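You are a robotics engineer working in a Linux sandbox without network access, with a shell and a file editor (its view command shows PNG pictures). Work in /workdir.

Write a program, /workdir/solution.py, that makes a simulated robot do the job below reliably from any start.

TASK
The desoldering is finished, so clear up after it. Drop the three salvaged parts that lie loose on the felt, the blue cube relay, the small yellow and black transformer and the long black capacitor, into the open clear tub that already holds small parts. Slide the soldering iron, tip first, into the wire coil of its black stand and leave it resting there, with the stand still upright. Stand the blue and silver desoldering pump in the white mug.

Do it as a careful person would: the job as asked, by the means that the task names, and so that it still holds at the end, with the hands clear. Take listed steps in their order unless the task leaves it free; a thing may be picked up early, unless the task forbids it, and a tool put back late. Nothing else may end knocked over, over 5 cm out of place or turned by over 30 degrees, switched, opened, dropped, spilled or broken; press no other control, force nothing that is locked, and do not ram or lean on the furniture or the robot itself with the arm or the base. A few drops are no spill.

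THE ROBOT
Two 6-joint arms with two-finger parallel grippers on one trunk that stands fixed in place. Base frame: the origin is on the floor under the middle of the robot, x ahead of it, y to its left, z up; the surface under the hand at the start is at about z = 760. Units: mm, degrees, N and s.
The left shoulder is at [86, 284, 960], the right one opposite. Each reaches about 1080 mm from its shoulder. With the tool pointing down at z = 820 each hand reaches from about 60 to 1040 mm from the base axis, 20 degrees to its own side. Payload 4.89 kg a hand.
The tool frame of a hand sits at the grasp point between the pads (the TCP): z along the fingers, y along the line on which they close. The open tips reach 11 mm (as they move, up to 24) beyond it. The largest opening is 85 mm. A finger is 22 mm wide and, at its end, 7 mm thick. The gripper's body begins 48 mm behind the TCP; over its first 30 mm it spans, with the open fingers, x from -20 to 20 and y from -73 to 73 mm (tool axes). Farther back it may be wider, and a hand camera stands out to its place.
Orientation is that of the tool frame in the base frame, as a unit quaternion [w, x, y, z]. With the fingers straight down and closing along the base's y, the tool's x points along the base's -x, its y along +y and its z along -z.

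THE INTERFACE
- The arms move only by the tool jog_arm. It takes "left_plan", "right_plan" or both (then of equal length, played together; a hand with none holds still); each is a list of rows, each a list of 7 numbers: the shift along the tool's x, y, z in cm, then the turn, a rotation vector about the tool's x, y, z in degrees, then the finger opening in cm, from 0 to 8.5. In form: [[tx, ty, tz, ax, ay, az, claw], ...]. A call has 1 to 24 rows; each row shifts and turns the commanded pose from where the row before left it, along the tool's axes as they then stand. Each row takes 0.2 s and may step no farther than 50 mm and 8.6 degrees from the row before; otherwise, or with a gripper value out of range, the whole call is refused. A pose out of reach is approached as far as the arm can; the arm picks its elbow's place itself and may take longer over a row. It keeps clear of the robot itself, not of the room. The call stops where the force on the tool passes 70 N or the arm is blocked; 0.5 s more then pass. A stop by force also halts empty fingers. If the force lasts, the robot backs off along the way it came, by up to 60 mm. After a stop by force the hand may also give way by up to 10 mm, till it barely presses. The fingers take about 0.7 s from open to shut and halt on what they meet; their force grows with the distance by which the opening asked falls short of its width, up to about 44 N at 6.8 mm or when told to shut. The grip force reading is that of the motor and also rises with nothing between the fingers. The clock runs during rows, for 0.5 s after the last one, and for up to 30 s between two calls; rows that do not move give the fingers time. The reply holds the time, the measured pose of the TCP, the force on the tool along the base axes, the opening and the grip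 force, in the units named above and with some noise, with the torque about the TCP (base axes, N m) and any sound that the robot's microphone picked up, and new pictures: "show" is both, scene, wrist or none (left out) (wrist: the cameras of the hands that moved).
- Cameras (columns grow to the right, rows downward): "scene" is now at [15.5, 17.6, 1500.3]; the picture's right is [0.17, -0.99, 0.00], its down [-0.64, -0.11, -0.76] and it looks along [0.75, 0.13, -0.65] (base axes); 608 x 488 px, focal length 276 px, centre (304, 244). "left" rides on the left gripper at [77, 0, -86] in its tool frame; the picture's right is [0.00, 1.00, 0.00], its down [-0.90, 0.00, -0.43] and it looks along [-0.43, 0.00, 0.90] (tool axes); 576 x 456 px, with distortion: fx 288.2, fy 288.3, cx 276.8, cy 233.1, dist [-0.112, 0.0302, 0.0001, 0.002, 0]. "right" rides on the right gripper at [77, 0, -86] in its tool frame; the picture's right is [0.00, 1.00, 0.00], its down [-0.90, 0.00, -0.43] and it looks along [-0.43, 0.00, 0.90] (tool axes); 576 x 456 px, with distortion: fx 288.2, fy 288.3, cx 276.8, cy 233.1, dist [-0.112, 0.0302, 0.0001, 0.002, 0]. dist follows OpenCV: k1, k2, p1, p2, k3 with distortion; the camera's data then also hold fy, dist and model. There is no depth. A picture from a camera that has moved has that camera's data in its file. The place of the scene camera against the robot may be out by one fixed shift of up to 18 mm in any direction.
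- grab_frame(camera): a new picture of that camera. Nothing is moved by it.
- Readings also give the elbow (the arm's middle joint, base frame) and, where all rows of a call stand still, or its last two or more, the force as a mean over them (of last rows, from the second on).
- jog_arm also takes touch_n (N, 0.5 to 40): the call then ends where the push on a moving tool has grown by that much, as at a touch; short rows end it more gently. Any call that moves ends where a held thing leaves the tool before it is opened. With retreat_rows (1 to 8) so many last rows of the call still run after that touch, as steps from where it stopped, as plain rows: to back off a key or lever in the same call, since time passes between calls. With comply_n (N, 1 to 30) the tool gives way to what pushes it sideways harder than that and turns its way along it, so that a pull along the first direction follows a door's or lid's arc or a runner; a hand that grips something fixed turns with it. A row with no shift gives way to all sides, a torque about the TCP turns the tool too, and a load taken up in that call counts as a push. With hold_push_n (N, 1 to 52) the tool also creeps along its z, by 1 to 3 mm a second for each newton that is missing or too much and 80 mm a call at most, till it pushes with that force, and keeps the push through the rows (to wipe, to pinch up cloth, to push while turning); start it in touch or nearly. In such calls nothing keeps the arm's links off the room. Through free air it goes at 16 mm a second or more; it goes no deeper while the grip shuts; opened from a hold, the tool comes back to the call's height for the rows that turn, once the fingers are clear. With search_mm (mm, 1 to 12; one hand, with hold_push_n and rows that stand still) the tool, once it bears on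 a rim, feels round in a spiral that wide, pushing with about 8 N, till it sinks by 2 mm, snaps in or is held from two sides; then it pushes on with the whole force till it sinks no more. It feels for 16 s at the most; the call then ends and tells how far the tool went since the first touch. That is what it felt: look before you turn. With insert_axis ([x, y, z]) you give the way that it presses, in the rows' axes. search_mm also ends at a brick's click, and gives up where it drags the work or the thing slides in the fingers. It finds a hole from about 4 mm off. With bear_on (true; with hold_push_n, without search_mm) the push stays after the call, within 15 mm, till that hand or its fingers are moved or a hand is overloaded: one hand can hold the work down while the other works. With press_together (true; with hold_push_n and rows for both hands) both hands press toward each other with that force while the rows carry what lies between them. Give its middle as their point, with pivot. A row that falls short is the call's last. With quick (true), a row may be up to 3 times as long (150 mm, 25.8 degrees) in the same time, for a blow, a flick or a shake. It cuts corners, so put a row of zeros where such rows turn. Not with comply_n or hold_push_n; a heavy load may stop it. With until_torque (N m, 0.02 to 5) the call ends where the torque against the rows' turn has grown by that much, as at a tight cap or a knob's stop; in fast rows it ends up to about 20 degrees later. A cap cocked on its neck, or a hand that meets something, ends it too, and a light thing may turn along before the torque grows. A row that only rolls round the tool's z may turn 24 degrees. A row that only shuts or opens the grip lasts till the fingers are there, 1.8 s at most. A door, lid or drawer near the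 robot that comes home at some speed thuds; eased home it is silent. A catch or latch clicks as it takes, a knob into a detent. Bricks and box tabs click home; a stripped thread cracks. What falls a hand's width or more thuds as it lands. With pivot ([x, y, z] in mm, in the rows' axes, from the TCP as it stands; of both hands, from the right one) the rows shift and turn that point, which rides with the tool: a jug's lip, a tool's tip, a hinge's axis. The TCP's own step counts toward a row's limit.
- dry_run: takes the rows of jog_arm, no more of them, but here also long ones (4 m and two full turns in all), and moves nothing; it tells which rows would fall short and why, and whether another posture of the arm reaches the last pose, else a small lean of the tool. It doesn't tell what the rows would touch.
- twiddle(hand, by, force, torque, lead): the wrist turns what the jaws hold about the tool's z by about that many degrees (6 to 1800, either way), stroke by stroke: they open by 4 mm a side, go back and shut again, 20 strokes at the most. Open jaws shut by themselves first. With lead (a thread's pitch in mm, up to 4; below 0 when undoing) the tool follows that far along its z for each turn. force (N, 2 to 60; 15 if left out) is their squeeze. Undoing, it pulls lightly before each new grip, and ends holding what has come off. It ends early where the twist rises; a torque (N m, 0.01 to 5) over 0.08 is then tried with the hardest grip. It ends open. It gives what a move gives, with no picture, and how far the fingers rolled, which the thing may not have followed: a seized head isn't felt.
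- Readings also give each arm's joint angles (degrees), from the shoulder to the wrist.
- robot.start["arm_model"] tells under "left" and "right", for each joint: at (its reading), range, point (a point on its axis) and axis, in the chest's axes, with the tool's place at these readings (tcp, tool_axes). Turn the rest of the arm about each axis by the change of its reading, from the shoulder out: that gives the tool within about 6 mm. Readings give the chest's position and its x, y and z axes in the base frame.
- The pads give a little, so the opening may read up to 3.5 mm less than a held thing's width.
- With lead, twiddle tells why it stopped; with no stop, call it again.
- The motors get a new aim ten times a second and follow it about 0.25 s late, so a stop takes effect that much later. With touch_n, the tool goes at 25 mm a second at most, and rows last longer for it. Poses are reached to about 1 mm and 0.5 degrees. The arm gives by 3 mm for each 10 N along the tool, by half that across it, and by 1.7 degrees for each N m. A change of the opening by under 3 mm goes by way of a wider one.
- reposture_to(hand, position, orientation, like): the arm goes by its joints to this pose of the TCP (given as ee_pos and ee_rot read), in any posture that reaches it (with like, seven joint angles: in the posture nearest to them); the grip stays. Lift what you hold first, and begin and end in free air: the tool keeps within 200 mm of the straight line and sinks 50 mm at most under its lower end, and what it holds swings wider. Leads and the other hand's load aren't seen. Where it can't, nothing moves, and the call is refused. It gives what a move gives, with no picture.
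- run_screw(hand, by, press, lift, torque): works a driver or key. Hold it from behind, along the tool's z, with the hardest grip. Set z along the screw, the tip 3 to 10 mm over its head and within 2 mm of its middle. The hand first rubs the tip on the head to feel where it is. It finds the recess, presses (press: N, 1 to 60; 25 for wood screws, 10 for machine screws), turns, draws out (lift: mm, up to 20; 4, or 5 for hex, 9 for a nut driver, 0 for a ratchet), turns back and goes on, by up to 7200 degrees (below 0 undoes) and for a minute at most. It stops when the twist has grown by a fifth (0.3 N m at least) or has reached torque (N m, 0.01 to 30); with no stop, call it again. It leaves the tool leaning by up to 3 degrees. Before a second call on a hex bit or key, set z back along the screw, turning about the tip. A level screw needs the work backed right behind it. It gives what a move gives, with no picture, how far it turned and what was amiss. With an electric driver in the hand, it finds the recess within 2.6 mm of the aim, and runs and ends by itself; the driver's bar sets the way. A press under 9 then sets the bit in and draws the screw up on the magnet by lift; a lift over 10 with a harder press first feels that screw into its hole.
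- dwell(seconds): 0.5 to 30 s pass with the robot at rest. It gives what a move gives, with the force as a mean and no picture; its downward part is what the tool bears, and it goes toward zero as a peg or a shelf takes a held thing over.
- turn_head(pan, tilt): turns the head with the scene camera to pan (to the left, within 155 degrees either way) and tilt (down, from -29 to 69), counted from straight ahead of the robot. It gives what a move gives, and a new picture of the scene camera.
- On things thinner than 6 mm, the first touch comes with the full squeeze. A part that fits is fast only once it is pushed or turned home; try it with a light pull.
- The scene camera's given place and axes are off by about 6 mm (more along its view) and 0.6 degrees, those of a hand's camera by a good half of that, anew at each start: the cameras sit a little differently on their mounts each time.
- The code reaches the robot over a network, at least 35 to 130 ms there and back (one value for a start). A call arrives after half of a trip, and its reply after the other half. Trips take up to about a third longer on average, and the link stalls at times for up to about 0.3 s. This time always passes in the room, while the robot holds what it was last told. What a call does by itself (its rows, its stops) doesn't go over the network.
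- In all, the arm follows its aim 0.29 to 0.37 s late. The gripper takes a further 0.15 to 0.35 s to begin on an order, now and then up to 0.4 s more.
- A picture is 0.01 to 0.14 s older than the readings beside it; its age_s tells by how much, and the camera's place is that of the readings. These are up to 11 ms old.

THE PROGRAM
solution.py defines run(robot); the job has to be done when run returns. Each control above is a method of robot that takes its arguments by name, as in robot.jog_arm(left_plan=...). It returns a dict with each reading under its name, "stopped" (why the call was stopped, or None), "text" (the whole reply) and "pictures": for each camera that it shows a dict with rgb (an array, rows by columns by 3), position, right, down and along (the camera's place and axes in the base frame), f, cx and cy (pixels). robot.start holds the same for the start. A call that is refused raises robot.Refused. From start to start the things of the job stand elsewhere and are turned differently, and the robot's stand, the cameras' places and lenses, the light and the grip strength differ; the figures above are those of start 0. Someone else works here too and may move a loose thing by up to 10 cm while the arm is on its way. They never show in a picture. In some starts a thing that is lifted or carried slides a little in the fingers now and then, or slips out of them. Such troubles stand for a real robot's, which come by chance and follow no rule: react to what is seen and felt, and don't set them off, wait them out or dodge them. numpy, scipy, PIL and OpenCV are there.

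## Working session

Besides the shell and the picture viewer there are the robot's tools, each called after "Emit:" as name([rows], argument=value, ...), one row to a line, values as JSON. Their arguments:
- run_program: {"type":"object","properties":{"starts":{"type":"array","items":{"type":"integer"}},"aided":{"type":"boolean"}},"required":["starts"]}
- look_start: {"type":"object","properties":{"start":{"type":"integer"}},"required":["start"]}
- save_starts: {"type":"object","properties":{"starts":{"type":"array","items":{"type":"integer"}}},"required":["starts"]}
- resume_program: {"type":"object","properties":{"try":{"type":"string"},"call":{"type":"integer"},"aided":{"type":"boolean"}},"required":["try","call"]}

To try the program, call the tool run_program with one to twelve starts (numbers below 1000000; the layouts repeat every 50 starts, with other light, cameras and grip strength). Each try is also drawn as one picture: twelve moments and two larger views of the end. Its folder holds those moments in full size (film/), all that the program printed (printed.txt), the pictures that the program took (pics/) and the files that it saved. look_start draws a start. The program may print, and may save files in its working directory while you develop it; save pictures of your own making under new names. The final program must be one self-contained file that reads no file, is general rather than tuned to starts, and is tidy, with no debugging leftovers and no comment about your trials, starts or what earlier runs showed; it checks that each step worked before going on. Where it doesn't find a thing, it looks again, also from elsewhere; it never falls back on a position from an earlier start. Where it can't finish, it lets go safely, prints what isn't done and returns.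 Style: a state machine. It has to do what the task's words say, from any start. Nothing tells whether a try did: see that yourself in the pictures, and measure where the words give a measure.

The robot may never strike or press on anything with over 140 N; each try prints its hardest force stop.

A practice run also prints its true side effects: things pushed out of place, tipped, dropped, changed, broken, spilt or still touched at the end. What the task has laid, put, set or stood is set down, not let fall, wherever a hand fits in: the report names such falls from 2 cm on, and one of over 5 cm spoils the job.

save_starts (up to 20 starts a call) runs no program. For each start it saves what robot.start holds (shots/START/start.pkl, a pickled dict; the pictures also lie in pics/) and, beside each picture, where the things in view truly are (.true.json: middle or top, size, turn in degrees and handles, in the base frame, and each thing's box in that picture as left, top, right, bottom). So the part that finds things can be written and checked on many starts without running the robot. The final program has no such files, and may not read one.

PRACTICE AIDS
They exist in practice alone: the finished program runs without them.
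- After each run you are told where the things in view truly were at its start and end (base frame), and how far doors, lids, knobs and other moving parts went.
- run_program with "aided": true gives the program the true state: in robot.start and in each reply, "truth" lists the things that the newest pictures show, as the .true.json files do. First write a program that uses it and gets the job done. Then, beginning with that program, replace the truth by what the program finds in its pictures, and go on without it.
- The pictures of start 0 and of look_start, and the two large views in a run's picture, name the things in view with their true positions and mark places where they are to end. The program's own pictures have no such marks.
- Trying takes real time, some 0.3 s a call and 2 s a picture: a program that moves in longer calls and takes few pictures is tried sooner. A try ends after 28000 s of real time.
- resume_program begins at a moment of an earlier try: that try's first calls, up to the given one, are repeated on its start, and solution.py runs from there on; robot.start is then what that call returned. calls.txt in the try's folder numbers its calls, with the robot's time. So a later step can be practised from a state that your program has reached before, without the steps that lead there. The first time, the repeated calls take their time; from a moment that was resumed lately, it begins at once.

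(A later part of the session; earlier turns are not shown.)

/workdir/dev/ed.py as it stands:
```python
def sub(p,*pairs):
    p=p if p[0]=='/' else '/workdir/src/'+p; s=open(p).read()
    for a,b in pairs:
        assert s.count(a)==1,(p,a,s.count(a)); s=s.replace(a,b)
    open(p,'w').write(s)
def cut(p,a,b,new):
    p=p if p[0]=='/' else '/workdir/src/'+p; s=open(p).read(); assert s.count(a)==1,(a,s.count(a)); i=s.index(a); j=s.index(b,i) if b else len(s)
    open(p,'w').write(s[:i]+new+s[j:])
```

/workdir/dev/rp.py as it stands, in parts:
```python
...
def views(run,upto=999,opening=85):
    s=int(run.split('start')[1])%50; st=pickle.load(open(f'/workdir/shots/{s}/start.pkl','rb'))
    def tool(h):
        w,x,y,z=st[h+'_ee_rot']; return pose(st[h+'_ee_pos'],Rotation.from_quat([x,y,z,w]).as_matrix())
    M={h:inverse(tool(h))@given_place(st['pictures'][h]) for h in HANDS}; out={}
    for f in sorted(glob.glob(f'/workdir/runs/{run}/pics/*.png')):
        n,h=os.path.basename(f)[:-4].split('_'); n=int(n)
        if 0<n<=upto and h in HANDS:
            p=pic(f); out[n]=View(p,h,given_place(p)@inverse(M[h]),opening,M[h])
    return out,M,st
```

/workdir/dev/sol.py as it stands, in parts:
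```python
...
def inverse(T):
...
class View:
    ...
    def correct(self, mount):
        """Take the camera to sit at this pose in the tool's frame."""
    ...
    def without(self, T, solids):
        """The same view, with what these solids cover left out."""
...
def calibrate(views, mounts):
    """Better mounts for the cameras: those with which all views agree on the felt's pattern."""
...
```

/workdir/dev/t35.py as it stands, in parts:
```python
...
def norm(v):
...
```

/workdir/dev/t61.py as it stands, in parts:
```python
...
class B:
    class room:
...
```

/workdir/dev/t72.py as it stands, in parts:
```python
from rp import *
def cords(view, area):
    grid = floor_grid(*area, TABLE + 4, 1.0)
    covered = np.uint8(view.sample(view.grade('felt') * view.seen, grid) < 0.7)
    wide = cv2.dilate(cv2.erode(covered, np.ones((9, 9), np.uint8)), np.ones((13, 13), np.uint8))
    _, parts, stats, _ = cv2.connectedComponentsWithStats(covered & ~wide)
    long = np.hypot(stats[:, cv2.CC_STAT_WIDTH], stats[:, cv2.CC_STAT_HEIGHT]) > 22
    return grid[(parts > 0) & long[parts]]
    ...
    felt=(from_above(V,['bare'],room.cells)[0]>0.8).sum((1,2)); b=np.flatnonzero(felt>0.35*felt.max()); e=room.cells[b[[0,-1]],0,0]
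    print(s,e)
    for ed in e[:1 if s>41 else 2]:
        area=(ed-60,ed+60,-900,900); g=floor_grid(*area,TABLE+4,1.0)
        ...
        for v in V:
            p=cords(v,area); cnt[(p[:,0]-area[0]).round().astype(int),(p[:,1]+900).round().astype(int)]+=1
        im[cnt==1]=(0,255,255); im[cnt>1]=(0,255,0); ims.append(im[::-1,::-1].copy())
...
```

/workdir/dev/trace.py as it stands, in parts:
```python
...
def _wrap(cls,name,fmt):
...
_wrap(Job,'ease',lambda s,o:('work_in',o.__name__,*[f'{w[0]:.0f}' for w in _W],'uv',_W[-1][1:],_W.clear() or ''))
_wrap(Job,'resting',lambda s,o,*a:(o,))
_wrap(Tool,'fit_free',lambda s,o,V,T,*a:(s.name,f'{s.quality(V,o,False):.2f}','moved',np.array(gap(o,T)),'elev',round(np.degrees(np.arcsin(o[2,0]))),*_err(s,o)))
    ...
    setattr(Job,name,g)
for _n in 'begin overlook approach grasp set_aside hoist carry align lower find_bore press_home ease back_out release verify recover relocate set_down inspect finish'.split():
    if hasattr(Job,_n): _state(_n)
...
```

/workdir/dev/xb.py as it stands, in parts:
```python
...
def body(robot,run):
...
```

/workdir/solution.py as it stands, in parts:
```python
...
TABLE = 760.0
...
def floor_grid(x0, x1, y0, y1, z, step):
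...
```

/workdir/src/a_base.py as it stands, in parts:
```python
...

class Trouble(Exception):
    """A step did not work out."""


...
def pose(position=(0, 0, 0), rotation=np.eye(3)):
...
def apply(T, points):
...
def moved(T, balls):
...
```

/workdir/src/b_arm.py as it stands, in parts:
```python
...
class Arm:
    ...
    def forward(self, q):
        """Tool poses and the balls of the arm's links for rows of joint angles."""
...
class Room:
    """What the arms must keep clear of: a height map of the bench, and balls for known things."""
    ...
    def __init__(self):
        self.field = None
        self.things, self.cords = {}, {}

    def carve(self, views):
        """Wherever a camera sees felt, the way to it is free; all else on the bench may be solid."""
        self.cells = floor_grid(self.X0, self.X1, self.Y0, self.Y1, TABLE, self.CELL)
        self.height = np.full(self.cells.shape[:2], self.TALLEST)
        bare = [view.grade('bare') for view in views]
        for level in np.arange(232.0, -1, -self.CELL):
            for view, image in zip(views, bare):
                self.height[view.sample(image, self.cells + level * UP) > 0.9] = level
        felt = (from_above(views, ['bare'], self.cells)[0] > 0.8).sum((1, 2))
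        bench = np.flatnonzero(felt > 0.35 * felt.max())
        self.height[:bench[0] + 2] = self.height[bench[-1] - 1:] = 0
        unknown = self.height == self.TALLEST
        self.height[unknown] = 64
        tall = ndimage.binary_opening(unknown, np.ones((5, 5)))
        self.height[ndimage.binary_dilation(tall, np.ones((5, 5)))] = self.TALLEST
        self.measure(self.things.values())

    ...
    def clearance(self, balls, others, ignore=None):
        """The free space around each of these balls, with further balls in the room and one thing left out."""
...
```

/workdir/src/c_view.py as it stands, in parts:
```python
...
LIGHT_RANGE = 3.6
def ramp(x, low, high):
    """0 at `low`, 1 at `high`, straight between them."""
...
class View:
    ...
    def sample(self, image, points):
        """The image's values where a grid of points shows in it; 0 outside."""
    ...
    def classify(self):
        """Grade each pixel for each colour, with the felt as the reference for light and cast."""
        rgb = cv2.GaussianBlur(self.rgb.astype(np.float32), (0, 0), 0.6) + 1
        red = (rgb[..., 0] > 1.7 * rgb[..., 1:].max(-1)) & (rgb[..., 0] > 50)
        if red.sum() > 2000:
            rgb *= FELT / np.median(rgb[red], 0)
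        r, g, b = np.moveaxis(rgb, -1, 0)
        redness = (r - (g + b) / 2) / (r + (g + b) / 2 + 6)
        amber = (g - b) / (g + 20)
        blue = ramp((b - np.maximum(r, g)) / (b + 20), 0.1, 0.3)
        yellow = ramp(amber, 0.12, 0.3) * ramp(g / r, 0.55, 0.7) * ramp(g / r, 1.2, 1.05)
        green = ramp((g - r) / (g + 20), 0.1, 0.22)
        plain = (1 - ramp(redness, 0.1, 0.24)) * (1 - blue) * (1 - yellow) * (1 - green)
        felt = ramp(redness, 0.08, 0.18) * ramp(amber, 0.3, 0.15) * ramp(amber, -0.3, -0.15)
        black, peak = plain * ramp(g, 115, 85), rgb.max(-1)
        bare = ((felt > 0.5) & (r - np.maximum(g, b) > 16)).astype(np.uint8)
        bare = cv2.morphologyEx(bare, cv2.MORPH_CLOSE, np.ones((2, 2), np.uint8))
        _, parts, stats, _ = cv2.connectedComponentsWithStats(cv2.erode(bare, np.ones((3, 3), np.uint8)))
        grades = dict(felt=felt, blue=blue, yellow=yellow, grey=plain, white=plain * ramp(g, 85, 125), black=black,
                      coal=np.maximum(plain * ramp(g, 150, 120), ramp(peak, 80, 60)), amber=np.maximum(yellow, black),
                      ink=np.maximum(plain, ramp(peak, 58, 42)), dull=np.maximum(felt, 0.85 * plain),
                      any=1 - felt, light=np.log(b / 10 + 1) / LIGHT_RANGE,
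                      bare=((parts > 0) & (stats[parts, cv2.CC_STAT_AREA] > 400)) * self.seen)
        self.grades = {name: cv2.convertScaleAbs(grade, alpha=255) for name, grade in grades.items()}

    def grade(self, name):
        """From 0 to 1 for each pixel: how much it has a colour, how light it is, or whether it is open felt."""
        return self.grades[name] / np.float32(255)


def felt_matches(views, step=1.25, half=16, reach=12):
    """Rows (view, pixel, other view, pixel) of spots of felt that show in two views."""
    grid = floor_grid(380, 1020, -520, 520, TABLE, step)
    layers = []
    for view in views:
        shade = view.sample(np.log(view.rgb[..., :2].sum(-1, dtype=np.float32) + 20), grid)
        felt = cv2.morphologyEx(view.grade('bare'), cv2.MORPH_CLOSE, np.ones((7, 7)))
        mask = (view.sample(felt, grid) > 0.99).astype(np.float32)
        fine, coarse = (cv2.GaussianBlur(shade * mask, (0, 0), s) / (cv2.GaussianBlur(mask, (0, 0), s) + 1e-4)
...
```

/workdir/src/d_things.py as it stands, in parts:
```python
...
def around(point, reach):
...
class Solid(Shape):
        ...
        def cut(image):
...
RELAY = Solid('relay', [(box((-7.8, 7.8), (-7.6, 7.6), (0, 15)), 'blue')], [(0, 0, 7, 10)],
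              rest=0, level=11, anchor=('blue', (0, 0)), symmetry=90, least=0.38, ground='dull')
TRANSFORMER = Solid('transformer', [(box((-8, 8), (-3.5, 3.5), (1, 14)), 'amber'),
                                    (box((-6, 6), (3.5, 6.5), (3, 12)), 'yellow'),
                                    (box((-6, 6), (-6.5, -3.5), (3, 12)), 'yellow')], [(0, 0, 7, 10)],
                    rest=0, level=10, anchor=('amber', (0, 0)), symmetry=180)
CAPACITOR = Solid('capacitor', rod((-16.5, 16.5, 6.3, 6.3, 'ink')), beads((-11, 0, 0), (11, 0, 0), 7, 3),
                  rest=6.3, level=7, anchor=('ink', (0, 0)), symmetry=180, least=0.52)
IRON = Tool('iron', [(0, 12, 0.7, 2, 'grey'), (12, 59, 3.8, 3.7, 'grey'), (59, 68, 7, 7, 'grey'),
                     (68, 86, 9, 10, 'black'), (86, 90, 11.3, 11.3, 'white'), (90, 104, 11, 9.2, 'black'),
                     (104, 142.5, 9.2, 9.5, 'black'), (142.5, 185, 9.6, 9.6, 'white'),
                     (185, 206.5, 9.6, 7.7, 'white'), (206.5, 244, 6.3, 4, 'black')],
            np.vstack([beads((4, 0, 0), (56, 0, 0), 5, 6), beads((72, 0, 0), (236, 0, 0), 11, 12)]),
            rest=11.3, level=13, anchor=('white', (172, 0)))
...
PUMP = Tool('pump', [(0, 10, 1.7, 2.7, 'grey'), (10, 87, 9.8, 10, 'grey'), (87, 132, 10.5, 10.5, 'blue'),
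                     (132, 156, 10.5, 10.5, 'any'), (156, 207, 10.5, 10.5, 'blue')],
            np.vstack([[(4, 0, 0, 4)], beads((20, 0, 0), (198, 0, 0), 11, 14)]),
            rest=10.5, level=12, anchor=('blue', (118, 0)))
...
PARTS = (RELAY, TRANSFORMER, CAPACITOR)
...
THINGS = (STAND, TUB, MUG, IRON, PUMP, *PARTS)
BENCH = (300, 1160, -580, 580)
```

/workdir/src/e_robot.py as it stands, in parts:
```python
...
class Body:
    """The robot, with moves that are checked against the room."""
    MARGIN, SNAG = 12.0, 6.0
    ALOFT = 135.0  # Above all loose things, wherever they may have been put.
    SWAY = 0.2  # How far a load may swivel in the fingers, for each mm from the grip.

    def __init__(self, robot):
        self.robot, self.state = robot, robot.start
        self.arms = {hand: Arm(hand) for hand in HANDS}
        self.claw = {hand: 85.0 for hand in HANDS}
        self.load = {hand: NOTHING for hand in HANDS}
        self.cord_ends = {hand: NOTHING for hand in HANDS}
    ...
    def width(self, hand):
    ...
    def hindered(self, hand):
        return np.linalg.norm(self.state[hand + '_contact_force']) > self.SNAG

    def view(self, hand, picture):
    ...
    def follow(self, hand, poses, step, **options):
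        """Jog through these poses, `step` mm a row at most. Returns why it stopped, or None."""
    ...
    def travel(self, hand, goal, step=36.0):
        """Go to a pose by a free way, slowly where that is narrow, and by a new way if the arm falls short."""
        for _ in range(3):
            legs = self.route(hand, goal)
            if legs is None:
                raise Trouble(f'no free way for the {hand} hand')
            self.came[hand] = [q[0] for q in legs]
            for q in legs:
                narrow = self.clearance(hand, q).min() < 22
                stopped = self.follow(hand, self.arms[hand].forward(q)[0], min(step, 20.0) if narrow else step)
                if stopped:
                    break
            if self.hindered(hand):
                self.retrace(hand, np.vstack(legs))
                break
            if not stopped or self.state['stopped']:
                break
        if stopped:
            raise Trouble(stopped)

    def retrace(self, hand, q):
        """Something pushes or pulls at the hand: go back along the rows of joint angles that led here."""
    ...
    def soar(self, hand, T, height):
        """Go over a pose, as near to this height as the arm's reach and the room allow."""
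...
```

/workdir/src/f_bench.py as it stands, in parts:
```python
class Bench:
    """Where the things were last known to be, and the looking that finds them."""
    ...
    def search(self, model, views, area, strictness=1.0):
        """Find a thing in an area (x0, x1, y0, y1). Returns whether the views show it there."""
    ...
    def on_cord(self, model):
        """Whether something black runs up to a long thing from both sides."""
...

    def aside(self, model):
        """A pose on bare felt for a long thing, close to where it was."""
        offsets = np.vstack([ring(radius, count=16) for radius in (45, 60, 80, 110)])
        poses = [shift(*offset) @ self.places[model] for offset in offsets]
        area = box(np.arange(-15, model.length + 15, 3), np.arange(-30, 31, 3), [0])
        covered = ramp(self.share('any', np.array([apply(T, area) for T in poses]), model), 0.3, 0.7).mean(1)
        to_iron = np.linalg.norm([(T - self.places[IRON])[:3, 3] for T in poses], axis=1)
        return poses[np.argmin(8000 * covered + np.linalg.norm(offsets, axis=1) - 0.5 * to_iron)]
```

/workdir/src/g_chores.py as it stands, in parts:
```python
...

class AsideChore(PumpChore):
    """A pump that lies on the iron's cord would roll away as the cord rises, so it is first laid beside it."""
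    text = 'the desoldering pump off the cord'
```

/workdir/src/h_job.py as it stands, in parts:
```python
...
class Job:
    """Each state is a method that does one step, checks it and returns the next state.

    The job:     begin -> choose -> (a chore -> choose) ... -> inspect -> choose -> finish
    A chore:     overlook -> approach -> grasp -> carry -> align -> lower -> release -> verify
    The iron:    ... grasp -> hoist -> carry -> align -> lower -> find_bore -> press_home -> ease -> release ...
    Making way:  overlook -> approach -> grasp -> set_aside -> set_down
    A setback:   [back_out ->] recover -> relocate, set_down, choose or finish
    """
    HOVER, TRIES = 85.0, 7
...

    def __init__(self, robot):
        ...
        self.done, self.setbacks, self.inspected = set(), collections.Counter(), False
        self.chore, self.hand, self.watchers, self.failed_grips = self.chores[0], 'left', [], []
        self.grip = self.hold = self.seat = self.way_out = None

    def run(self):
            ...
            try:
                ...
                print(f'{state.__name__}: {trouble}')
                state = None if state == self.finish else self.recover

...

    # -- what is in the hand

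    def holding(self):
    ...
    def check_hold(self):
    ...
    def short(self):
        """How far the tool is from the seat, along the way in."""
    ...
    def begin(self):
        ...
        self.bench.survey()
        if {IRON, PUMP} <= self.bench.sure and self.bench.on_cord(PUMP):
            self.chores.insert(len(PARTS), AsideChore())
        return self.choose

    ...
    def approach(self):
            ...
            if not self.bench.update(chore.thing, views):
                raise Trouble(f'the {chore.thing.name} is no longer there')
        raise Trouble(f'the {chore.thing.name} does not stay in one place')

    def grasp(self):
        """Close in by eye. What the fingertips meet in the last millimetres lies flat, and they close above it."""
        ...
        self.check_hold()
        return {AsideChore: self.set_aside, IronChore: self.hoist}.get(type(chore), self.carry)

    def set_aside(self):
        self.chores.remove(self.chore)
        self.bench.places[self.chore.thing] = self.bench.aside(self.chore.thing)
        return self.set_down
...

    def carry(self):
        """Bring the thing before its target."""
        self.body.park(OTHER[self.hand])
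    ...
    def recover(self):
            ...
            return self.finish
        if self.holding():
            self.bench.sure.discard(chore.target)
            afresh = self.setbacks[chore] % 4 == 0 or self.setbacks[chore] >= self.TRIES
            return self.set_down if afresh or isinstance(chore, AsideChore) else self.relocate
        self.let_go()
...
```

View /workdir/view/a.png

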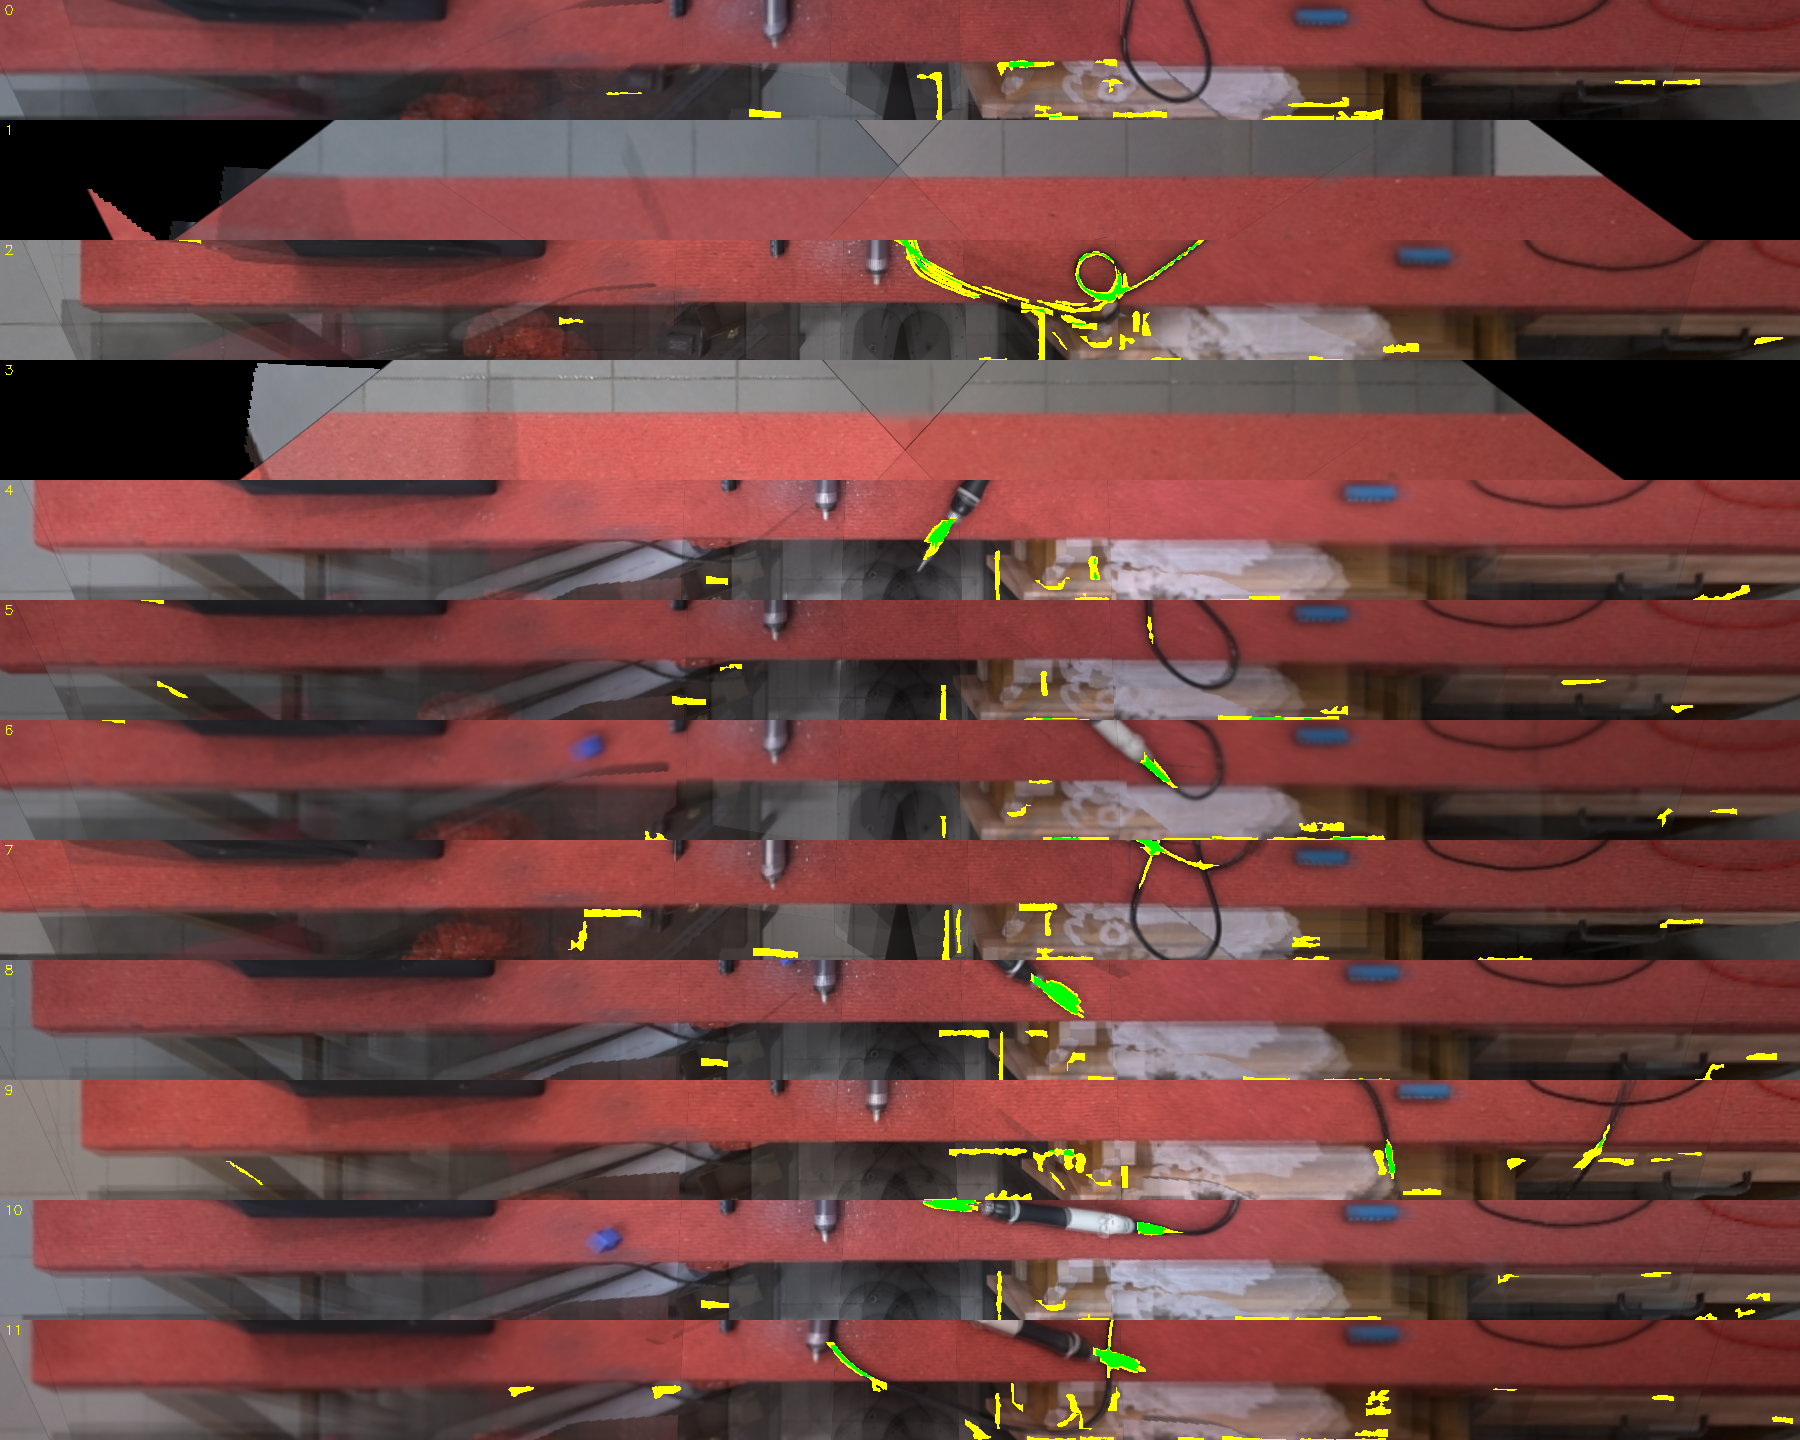

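```bash
cd /workdir/dev && python - <<'E'
from ed import *
sub('c_view.py',("any=1 - felt, light=np.log(b / 10 + 1) / LIGHT_RANGE,","any=1 - felt, light=np.log(b / 10 + 1) / LIGHT_RANGE, red=ramp(r - np.maximum(g, b), 0, 200),"),
('''        return self.grades[name] / np.float32(255)
''','''        return self.grades[name] / np.float32(255)

    def cords(self, area):
        """The points of an area (x0, x1, y0, y1) that something long and thin covers, with felt on both sides."""
        grid = floor_grid(*area, TABLE + 4, 1.0)
        red = self.sample(self.grade('red') * self.seen, grid)
        beside = cv2.morphologyEx(red, cv2.MORPH_CLOSE, cv2.getStructuringElement(cv2.MORPH_ELLIPSE, (13, 13)))
        _, parts, stats, _ = cv2.connectedComponentsWithStats(np.uint8((red < 0.68 * beside) & (beside > 0.17)))
        long = np.hypot(stats[:, cv2.CC_STAT_WIDTH], stats[:, cv2.CC_STAT_HEIGHT]) > 24
        return grid[(parts > 0) & (long & (stats[:, cv2.CC_STAT_AREA] > 70))[parts]]
'''))
s=open('t72.py').read(); i=s.index('def cords'); j=s.index('ims=[]')
s=s[:i]+s[j:]; s=s.replace('cords(v,area)','v.cords(area)').replace('e[:1 if s>41 else 2]','e[:1]').replace('print(s,e)','')
open('t72.py','w').write(s)
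E
cat build.py; python build.py && cp ../dev/final_v2.py ../solution.py && python t72.py
```

```text
import sys,glob
parts=sorted(glob.glob('/workdir/src/*.py'))
txt='\n'.join(open(p).read().rstrip('\n')+'\n' for p in parts if not (len(sys.argv)>2 and p.split('/')[-1][0] in sys.argv[2]))
txt=txt.replace('\n\n\n\n','\n\n\n')
open('/workdir/dev/sol.py','w').write(txt)
if len(sys.argv)>1 and sys.argv[1]!='-': txt+='\n\n'+open(sys.argv[1]).read()
open('/workdir/solution.py','w').write(txt)
```

View /workdir/view/a.png

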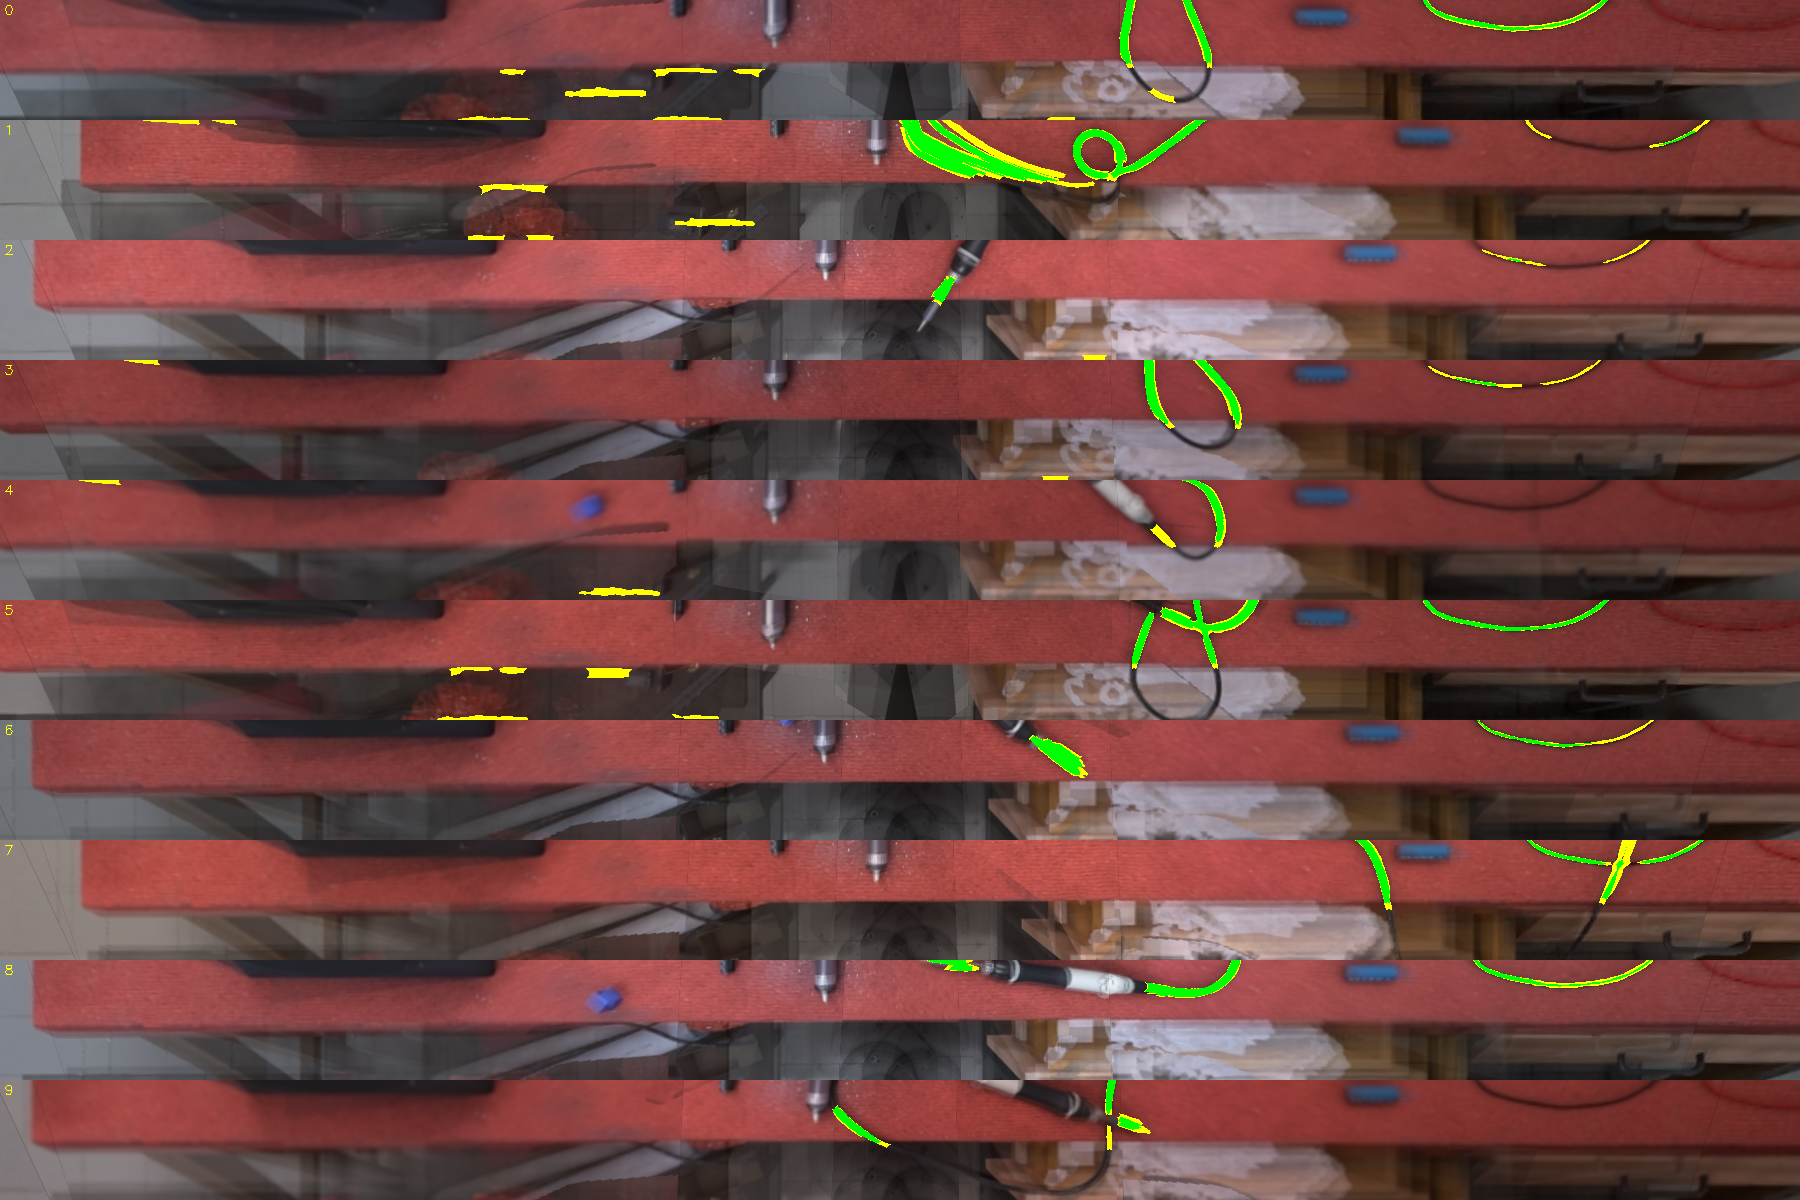

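```bash
cd /workdir/dev && sed -n 1,32p ../src/a_base.py && python - <<'E'
from ed import *
s=open('/workdir/src/a_base.py').read(); i=s.index('class Trouble'); j=s.index('\n\n\n',i)
open('/workdir/src/a_base.py','w').write(s[:j]+'\n\n\nclass Snag(Trouble):\n    """Something tugged at a tool that was carried with its cord."""'+s[j:])
sub('b_arm.py',("        self.field = None\n","        self.field, self.edges = None, {}\n"),
("        self.height[:bench[0] + 2] =","        self.edges = {1: self.cells[bench[0], 0, 0], -1: self.cells[bench[-1], 0, 0]}  # By the way inward from them.\n        self.height[:bench[0] + 2] ="))
sub('e_robot.py',("    MARGIN, SNAG = 12.0, 6.0\n","    MARGIN, HINDRANCE, TUG = 12.0, 6.0, 2.5\n"),("> self.SNAG","> self.HINDRANCE"),
('''by a new way if the arm falls short."""
''','''by a new way if the arm falls short."""
        feel = dict(touch_n=self.TUG) if len(self.cord_ends[hand]) else {}
'''),
('''                narrow = self.clearance(hand, q).min() < 22
                stopped = self.follow(hand, self.arms[hand].forward(q)[0], min(step, 20.0) if narrow else step)
''','''                pace = min(step, 20.0) if self.clearance(hand, q).min() < 22 else step
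                stopped = self.follow(hand, self.arms[hand].forward(q)[0], pace, **feel)
'''),
('''            if self.hindered(hand):
                self.retrace(hand, np.vstack(legs))
                break
''','''            tugged = feel and self.state['stopped'] and self.width(hand) > 10
            if tugged or self.hindered(hand):
                self.retrace(hand, np.vstack(legs))
                raise (Snag if feel else Trouble)(stopped)
'''))
sub('f_bench.py',('''    def aside(self, model):
        """A pose on bare felt for a long thing, close to where it was."""
''','''    def at_cord(self, part, views):
        """Whether the views show a cord so close to a part that the fingers would take it too."""
        point = apply(self.places[part], part.middle)
        for other in self.sure - {part}:
            views = [view.without(self.places[other], other.solids) for view in views]
        return any((np.hypot(*(view.cords(around(point, 70)) - point)[:, :2].T) < 28).sum() > 40 for view in views)

    def cord_return(self):
        """A spot on the bench just past where the iron's cord came back over its edge, and the way there; or None."""
        end = moved(self.first_places[IRON], IRON.cord_ends)[0]
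        inward, x = min(self.body.room.edges.items(), key=lambda edge: abs(edge[1] - end[0]))
        points = np.vstack([view.without(self.first_places[IRON], IRON.solids)
                            .cords((x - 60, x + 60, end[1] - 400, end[1] + 400)) for view in self.views])
        along = points[np.abs(points[:, 0] - x - 6 * inward) < 4, 1] - end[1]
        if not len(along):
            return None
        farthest = along[np.abs(along).argmax()]
        return np.array([x + 30 * inward, end[1] + farthest + 60 * np.sign(farthest), 0])

    def aside(self, model, cause):
        """A pose on bare felt for a long thing, close to where it was, and away from the thing that it hinders."""
'''),
('''        to_iron = np.linalg.norm([(T - self.places[IRON])[:3, 3] for T in poses], axis=1)
        return poses[np.argmin(8000 * covered + np.linalg.norm(offsets, axis=1) - 0.5 * to_iron)]
''','''        apart = np.linalg.norm([(T - self.places[cause])[:3, 3] for T in poses], axis=1)
        need = 2.0 if len(model.cord_ends) else 0.5  # A cord follows only part of the way.
        return poses[np.argmin(8000 * covered + np.linalg.norm(offsets, axis=1) - need * apart)]
'''))
cut('g_chores.py','class AsideChore','','''class Aside:
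    """A long tool is laid a little aside, because it or its cord hinders the taking of another thing."""

    def __init__(self, cause):
        self.cause, self.text = cause, f'the {self.thing.name} away from the {cause.name}'


class PumpAside(Aside, PumpChore):
    """A pump that lies on the iron's cord would roll away as the cord rises."""


class IronAside(Aside, IronChore):
    """A cord that lies against a part would be carried off with it."""
    lift = 50.0
''')
sub('h_job.py',("    A setback:   [back_out ->] recover -> relocate, set_down, choose or finish\n","    A setback:   [back_out ->] recover -> relocate [-> unhook], set_down, choose or finish\n"),
("self.grip = self.hold = self.seat = self.way_out = None","self.grip = self.hold = self.seat = self.way_out = self.trouble = None"),
("                state = None if state == self.finish else self.recover","                self.trouble, state = trouble, None if state == self.finish else self.recover"),
('''        if {IRON, PUMP} <= self.bench.sure and self.bench.on_cord(PUMP):
            self.chores.insert(len(PARTS), AsideChore())
''',''),
('''    # -- what is in the hand
''','''    def make_way(self, views):
        """Put the laying aside of a long tool before the present chore, if it needs that. Returns whether it does."""
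        bench, thing = self.bench, self.chore.thing
        lying = bench.sure - {chore.thing for chore in self.done}
        if self.ways_made[thing] >= 2:
            return False
        if thing is IRON and PUMP in lying and not self.ways_made[IRON] and bench.on_cord(PUMP):
            aside = PumpAside(thing)
        elif thing in PARTS and IRON in lying and bench.at_cord(thing, views):
            aside = IronAside(thing)
        else:
            return False
        self.ways_made[thing] += 1
        self.chores.insert(self.chores.index(self.chore), aside)
        return True

    # -- what is in the hand
'''),
("        self.chore, self.hand, self.watchers,","        self.ways_made = collections.Counter()\n        self.chore, self.hand, self.watchers,"),
('''                raise Trouble(f'the {chore.thing.name} is no longer there')
''','''                raise Trouble(f'the {chore.thing.name} is no longer there')
            if self.make_way(views):
                return self.choose
'''),
("        return {AsideChore: self.set_aside, IronChore: self.hoist}.get(type(chore), self.carry)","        return self.set_aside if isinstance(chore, Aside) else self.hoist if chore.thing is IRON else self.carry"),
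("self.bench.aside(self.chore.thing)","self.bench.aside(self.chore.thing, self.chore.cause)"),
('''    def carry(self):
''','''    def unhook(self):
        """A loop of the cord may hang round something under the bench's edge: draw it off along that edge."""
        T, spot = self.body.tool(self.hand), self.bench.cord_return()
        if spot is not None:
            self.body.soar(self.hand, pose(spot, T[:3, :3]), 260)
            self.check_hold()
        return self.hoist

    def carry(self):
'''),
("isinstance(chore, AsideChore) else self.relocate","isinstance(chore, Aside) else self.relocate"),
('''        if self.holding():
            return self.carry
''','''        if self.holding():
            return self.unhook if isinstance(self.trouble, Snag) else self.carry
'''))
sub('/workdir/dev/trace.py',("set_aside hoist carry","set_aside hoist unhook carry"),
("_wrap(Job,'resting'","_wrap(Bench,'cord_return',lambda s,o:(o,))\n_wrap(Bench,'aside',lambda s,o,m,c:(o[:3,3]-s.places[m][:3,3],))\n_wrap(Job,'make_way',lambda s,o,v:(o,) if o else None)\n_wrap(Job,'resting'"))
E
grep -n "solids" ../src/d_things.py; cp hook.py hook_census.py; cat > t73.py <<'E'
from rp import *
from tab import truth
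N={RELAY:'blue relay',TRANSFORMER:'small yellow transformer',CAPACITOR:'long black capacitor'}
for s in range(40,50):
    VV,M,st=views(f'062_start{s}',70 if s==41 else 135,32); V=list(VV.values())
    M=calibrate(V[:12],M)
    for v in V: v.correct(M[v.hand])
    class B: room=Room()
    B.room.carve(V[:12]); b=Bench(B); b.views=V[:12]
    for m in THINGS: b.search(m,b.views,BENCH)
    out=[]
    for p in PARTS:
        pt=apply(b.places[p],p.middle); r=[]
        for n,v in VV.items():
            d=np.linalg.norm(v.tool[:3,3]-pt)
            if 60<d<110 and np.linalg.norm(np.cross(v.tool[:3,2],pt-v.tool[:3,3]))<25:
                for o in b.sure-{p}: v=v.without(b.places[o],o.solids)
                r.append(int((np.hypot(*(v.cords(around(pt,70))-pt)[:,:2].T)<28).sum()))
        out.append(r)
    print(s,out,b.cord_return(),b.on_cord(PUMP), (b.aside(IRON,RELAY)-b.places[IRON])[:2,3] if s==41 else '')
E
python build.py trace.py && python t73.py
```

```text
"""Clear up after desoldering: parts into the tub, iron into its stand, pump into the mug.

The hand cameras survey the bench and are calibrated on the felt's pattern. Each thing is found
by laying a model of its shape and colours over the pictures, and is looked at again just
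before it is touched. A model of the arms keeps every move clear of what was seen. Units: mm,
degrees and N.
"""
import collections
import copy
import itertools

import cv2
import numpy as np
from scipy import ndimage
from scipy.optimize import least_squares
from scipy.spatial.transform import Rotation

TABLE = 760.0
HIGH = 1185.0
HANDS = ('left', 'right')
OTHER = dict(left='right', right='left')
SIDE = dict(left=1, right=-1)
UP = np.array([0.0, 0.0, 1.0])
NOTHING = np.zeros((0, 4))


class Trouble(Exception):
    """A step did not work out."""


# ---------------------------------------------------------------- geometry

66:        self.solids = [points for points, _ in pieces]
67:        self.corners = np.vstack(self.solids)
134:        splits = np.cumsum([len(p) for p in self.solids])[:-1]
135:        centres = np.array([p.mean(0) for p in self.solids])
269:        self.solids = [np.vstack([ring(radius + lip), ring(radius + lip, height)])]
40 [[0], [0], [0]] [ 430.  -162.5    0. ] False 
41 [[], [], []] [ 486.  -296.4    0. ] False [  42.1 -101.6]
42 [[0], [0], [266]] None False 
43 [[0], [0, 0], [281]] [ 534.  -401.5    0. ] False 
44 [[0], [0], [431]] [ 486.  -386.2    0. ] False 
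45 [[0, 0], [0], [439]] [ 438.  -173.8    0. ] False 
46 [[0], [0], [312]] None False 
47 [[0], [0], [285]] [ 534. -774.    0.] False 
48 [[0], [0], [0]] None False 
49 [[0], [0], [436]] [534.  107.6   0. ] False 
```

```bash
cd /workdir/dev && python - <<'E'
from ed import *
sub('c_view.py',('''        red = self.sample(self.grade('red') * self.seen, grid)
''','''        red = self.sample(self.grade('red'), grid)
'''),('''        _, parts, stats, _ = cv2.connectedComponentsWithStats(np.uint8((red < 0.68 * beside) & (beside > 0.17)))
''','''        thin = (red < 0.68 * beside) & (beside > 0.17) & (self.sample(self.seen, grid) > 0.5)
        _, parts, stats, _ = cv2.connectedComponentsWithStats(np.uint8(thin))
'''))
sub('f_bench.py',("        for other in self.sure - {part}:\n            views = [view.without(self.places[other], other.solids)","        for thing in self.sure:\n            views = [view.without(self.places[thing], thing.solids)"))
sub('/workdir/dev/rp.py',("@inverse(M[h]),opening,M[h])","@inverse(M[h]),opening if len(out)>12 else 85,M[h])"))
sub('/workdir/dev/t73.py',("b.sure-{p}","b.sure"),("print(s,out,","print(s,b.places[RELAY][:2,3],out,"))
E
python build.py trace.py && python t73.py
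```

```text
40 [536.2 309.9] [[0], [0], [0]] [ 438.  -161.4    0. ] False 
41 [563.3  -4.3] [[], [], []] [ 486.  -296.4    0. ] False [  42.1 -101.6]
42 [619.4 163.9] [[0], [0], [0]] None False 
43 [639.2 196.4] [[0], [0, 0], [0]] [ 534.  -401.3    0. ] False 
44 [488.8 307.3] [[0], [0], [0]] [ 486.  -386.1    0. ] False 
45 [615.7 370.5] [[0, 0], [0], [0]] [ 438. -173.    0.] False 
46 [571.5 110.4] [[0], [0], [0]] None False 
47 [699.8 164.4] [[0], [0], [0]] [ 534. -774.    0.] False 
48 [523.4 291.3] [[0], [0], [0]] None False 
49 [630.9 139.4] [[0], [0], [0]] [534.  107.9   0. ] False 
```

```bash
cd /workdir/dev && sed -i 's/60<d<110/70<d<130/; s/range(40,50)/(41,46,49)/' t73.py && python t73.py && cat > hook.py <<'E'
exec(open('/workdir/dev/hook_census.py').read(),globals())
import os
_s=int(os.getcwd().split('start')[-1])
if _s%50!=41:
    job.chores=[c for c in job.chores if c.thing is IRON]; job.inspected=True
E
```

```text
41 [563.3  -4.3] [[179], [], []] [ 486.  -296.4    0. ] False [  42.1 -101.6]
46 [571.5 110.4] [[0], [0], [0]] None False 
49 [630.9 139.4] [[0], [0], [0]] [534.  107.9   0. ] False 
```

Emit:
run_program(starts=[41,47,97], aided=true)

```text
start 41: the program ran to its end; ended at 559 s after 259 calls; force stops 0; side effects: none; picture: runs/064_start41/film.png
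truly, at the start (base frame, mm): small yellow transformer middle [620.0, 130.0, 768.0], turned -90.0 degrees; clear parts tub middle [698.0, 288.0, 788.0], turned -93.0 degrees; blue relay middle [564.0, -5.0, 767.0], turned -66.0 degrees; long black capacitor middle [520.0, 120.0, 766.0], turned -90.0 degrees; soldering iron middle [597.0, -183.0, 771.0], turned 94.0 degrees; iron stand coil top [746.0, -77.0, 803.0], turned -117.0 degrees; blue desoldering pump middle [579.0, 21.0, 770.0], turned -1.0 degrees; mug middle [935.0, 63.0, 807.0], turned -70.0 degrees; soldering iron stand middle [749.0, -92.0, 818.0], turned -117.0 degrees; black speaker cabinet middle [661.0, 477.0, 945.0], turned -90.0 degrees; soldering iron heat dial middle [593.0, -126.0, 781.0], turned to 150.0 degrees (shut 0.0, open 250.0); soldering iron cord middle [572.0, -323.0, 772.0]; desoldering pump release button middle [574.0, 21.0, 784.0], slid to -0.0 (shut 0.0, open 3.0); desoldering pump plunger middle [615.0, 20.0, 774.0], slid to 45.0 (shut 0.0, open 48.0); brass wool middle [765.0, -250.0, 781.0], slid to -0.0 (shut 0.0, open 14.0); brass wool tip cleaner middle [765.0, -250.0, 775.0], turned -90.0 degrees
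truly, at the end (base frame, mm): small yellow transformer middle [709.0, 300.0, 778.0], turned -133.0 degrees; clear parts tub middle [698.0, 288.0, 788.0], turned -93.0 degrees; blue relay middle [691.0, 306.0, 771.0], turned 137.0 degrees; long black capacitor middle [691.0, 285.0, 779.0], turned 147.0 degrees; soldering iron middle [810.0, -112.0, 895.0], turned -30.0 degrees; iron stand coil top [745.0, -73.0, 803.0], turned -121.0 degrees; blue desoldering pump middle [953.0, 81.0, 856.0], turned -1.0 degrees; mug middle [935.0, 63.0, 807.0], turned -70.0 degrees; soldering iron stand middle [747.0, -89.0, 818.0], turned -121.0 degrees; black speaker cabinet middle [661.0, 477.0, 945.0], turned -90.0 degrees
truly, parts that move: soldering iron heat dial turns from 0 (shut) to 250 (open) degrees: 150 at the start, 150 to 150 on the way, 150 at the end; desoldering pump release button slides from 0 (shut) to 3 (open) mm: -0 at the start, -0 to -0 on the way, -0 at the end; desoldering pump plunger slides from 0 (shut) to 48 (open) mm: 45 at the start, 45 to 45 on the way, 45 at the end; brass wool slides from 0 (shut) to 14 (open) mm: -0 at the start, -0 to -0 on the way, -0 at the end; tweezers leg turns from 0 (shut) to 5 (open) degrees: -0 at the start, -0 to -0 on the way, -0 at the end

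start 47: the program ran to its end; ended at 307 s after 109 calls; force stops 0; side effects: none; picture: runs/064_start47/film.png
truly, at the start (base frame, mm): small yellow transformer middle [670.0, 130.0, 768.0], turned -90.0 degrees; clear parts tub middle [762.0, 246.0, 788.0], turned 81.0 degrees; blue relay middle [700.0, 162.0, 767.0], turned 87.0 degrees; long black capacitor middle [570.0, 120.0, 766.0], turned -90.0 degrees; soldering iron middle [595.0, -308.0, 771.0], turned -100.0 degrees; iron stand coil top [796.0, -77.0, 803.0], turned -117.0 degrees; blue desoldering pump middle [629.0, 21.0, 770.0], turned -1.0 degrees; mug middle [805.0, 77.0, 807.0], turned -103.0 degrees; soldering iron stand middle [799.0, -92.0, 818.0], turned -117.0 degrees; black speaker cabinet middle [711.0, 478.0, 945.0], turned -90.0 degrees; rosin lump middle [668.0, 250.0, 764.0], turned -90.0 degrees; soldering iron heat dial middle [585.0, -364.0, 780.0], turned to 150.0 degrees (shut 0.0, open 250.0); desoldering pump release button middle [624.0, 21.0, 784.0], slid to -0.0 (shut 0.0, open 3.0); desoldering pump plunger middle [665.0, 20.0, 774.0], slid to 45.0 (shut 0.0, open 48.0); dark green capacitor middle [747.0, 273.0, 770.0], turned 81.0 degrees; black capacitor middle [742.0, 225.0, 770.0], turned -154.0 degrees
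truly, at the end (base frame, mm): small yellow transformer middle [670.0, 130.0, 768.0], turned -90.0 degrees; clear parts tub middle [762.0, 246.0, 788.0], turned 81.0 degrees; blue relay middle [700.0, 162.0, 767.0], turned 87.0 degrees; long black capacitor middle [570.0, 120.0, 766.0], turned -90.0 degrees; soldering iron middle [864.0, -111.0, 894.0], turned -27.0 degrees; iron stand coil top [797.0, -76.0, 803.0], turned -117.0 degrees; blue desoldering pump middle [629.0, 21.0, 770.0], turned -1.0 degrees; mug middle [805.0, 77.0, 807.0], turned -103.0 degrees; soldering iron stand middle [800.0, -92.0, 818.0], turned -117.0 degrees; black speaker cabinet middle [711.0, 478.0, 945.0], turned -90.0 degrees
truly, parts that move: soldering iron heat dial turns from 0 (shut) to 250 (open) degrees: 150 at the start, 150 to 150 on the way, 150 at the end; desoldering pump release button slides from 0 (shut) to 3 (open) mm: -0 at the start, -0 to -0 on the way, -0 at the end; desoldering pump plunger slides from 0 (shut) to 48 (open) mm: 45 at the start, 45 to 45 on the way, 45 at the end; brass wool slides from 0 (shut) to 14 (open) mm: -0 at the start, -0 to -0 on the way, -0 at the end; tweezers leg turns from 0 (shut) to 5 (open) degrees: -0 at the start, -0 to -0 on the way, -0 at the end; left bench drawer slides from 0 (shut) to 320 (open) mm: 92 at the start, 92 to 92 on the way, 92 at the end; multimeter dial turns from 0 (shut) to 180 (open) degrees: 0 at the start, 0 to 0 on the way, 0 at the end
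hoist: stopped in row 10 (right hand): the force on the tool changed by as much as was asked; the commanded pose now lies on the row's line, as far along as the tool got
align: the iron is not in line with the stand

start 97: the program ran to its end; ended at 301 s after 108 calls; force stops 0; side effects: none; picture: runs/064_start97/film.png
truly, at the start (base frame, mm): small yellow transformer middle [670.0, 130.0, 768.0], turned -90.0 degrees; clear parts tub middle [762.0, 246.0, 788.0], turned 81.0 degrees; blue relay middle [700.0, 162.0, 767.0], turned 87.0 degrees; long black capacitor middle [570.0, 120.0, 766.0], turned -90.0 degrees; soldering iron middle [595.0, -308.0, 771.0], turned -100.0 degrees; iron stand coil top [796.0, -77.0, 803.0], turned -117.0 degrees; blue desoldering pump middle [629.0, 21.0, 770.0], turned -1.0 degrees; mug middle [805.0, 77.0, 807.0], turned -103.0 degrees; soldering iron stand middle [799.0, -92.0, 818.0], turned -117.0 degrees; black speaker cabinet middle [711.0, 478.0, 945.0], turned -90.0 degrees; soldering iron heat dial middle [585.0, -364.0, 780.0], turned to 150.0 degrees (shut 0.0, open 250.0); desoldering pump release button middle [624.0, 21.0, 784.0], slid to -0.0 (shut 0.0, open 3.0); rosin lump middle [668.0, 250.0, 764.0], turned -90.0 degrees; pale yellow disc capacitor middle [761.0, 268.0, 776.0], turned 101.0 degrees; desoldering pump plunger middle [665.0, 20.0, 774.0], slid to 45.0 (shut 0.0, open 48.0); dark purple capacitor middle [754.0, 249.0, 770.0], turned 131.0 degrees
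truly, at the end (base frame, mm): small yellow transformer middle [670.0, 130.0, 768.0], turned -90.0 degrees; clear parts tub middle [762.0, 246.0, 788.0], turned 81.0 degrees; blue relay middle [700.0, 162.0, 767.0], turned 87.0 degrees; long black capacitor middle [570.0, 120.0, 766.0], turned -90.0 degrees; soldering iron middle [865.0, -111.0, 895.0], turned -26.0 degrees; iron stand coil top [796.0, -77.0, 803.0], turned -116.0 degrees; blue desoldering pump middle [629.0, 21.0, 770.0], turned -1.0 degrees; mug middle [805.0, 77.0, 807.0], turned -103.0 degrees; soldering iron stand middle [799.0, -92.0, 818.0], turned -116.0 degrees; black speaker cabinet middle [711.0, 478.0, 945.0], turned -90.0 degrees
truly, parts that move: soldering iron heat dial turns from 0 (shut) to 250 (open) degrees: 150 at the start, 150 to 150 on the way, 150 at the end; desoldering pump release button slides from 0 (shut) to 3 (open) mm: -0 at the start, -0 to -0 on the way, -0 at the end; desoldering pump plunger slides from 0 (shut) to 48 (open) mm: 45 at the start, 45 to 45 on the way, 45 at the end; brass wool slides from 0 (shut) to 14 (open) mm: -0 at the start, -0 to -0 on the way, -0 at the end; tweezers leg turns from 0 (shut) to 5 (open) degrees: -0 at the start, -0 to -0 on the way, -0 at the end; left bench drawer slides from 0 (shut) to 320 (open) mm: 92 at the start, 92 to 92 on the way, 92 at the end; multimeter dial turns from 0 (shut) to 180 (open) degrees: 0 at the start, 0 to 0 on the way, 0 at the end
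hoist: stopped in row 10 (right hand): the force on the tool changed by as much as was asked; the commanded pose now lies on the row's line, as far along as the tool got
align: the iron is not in line with the stand
```

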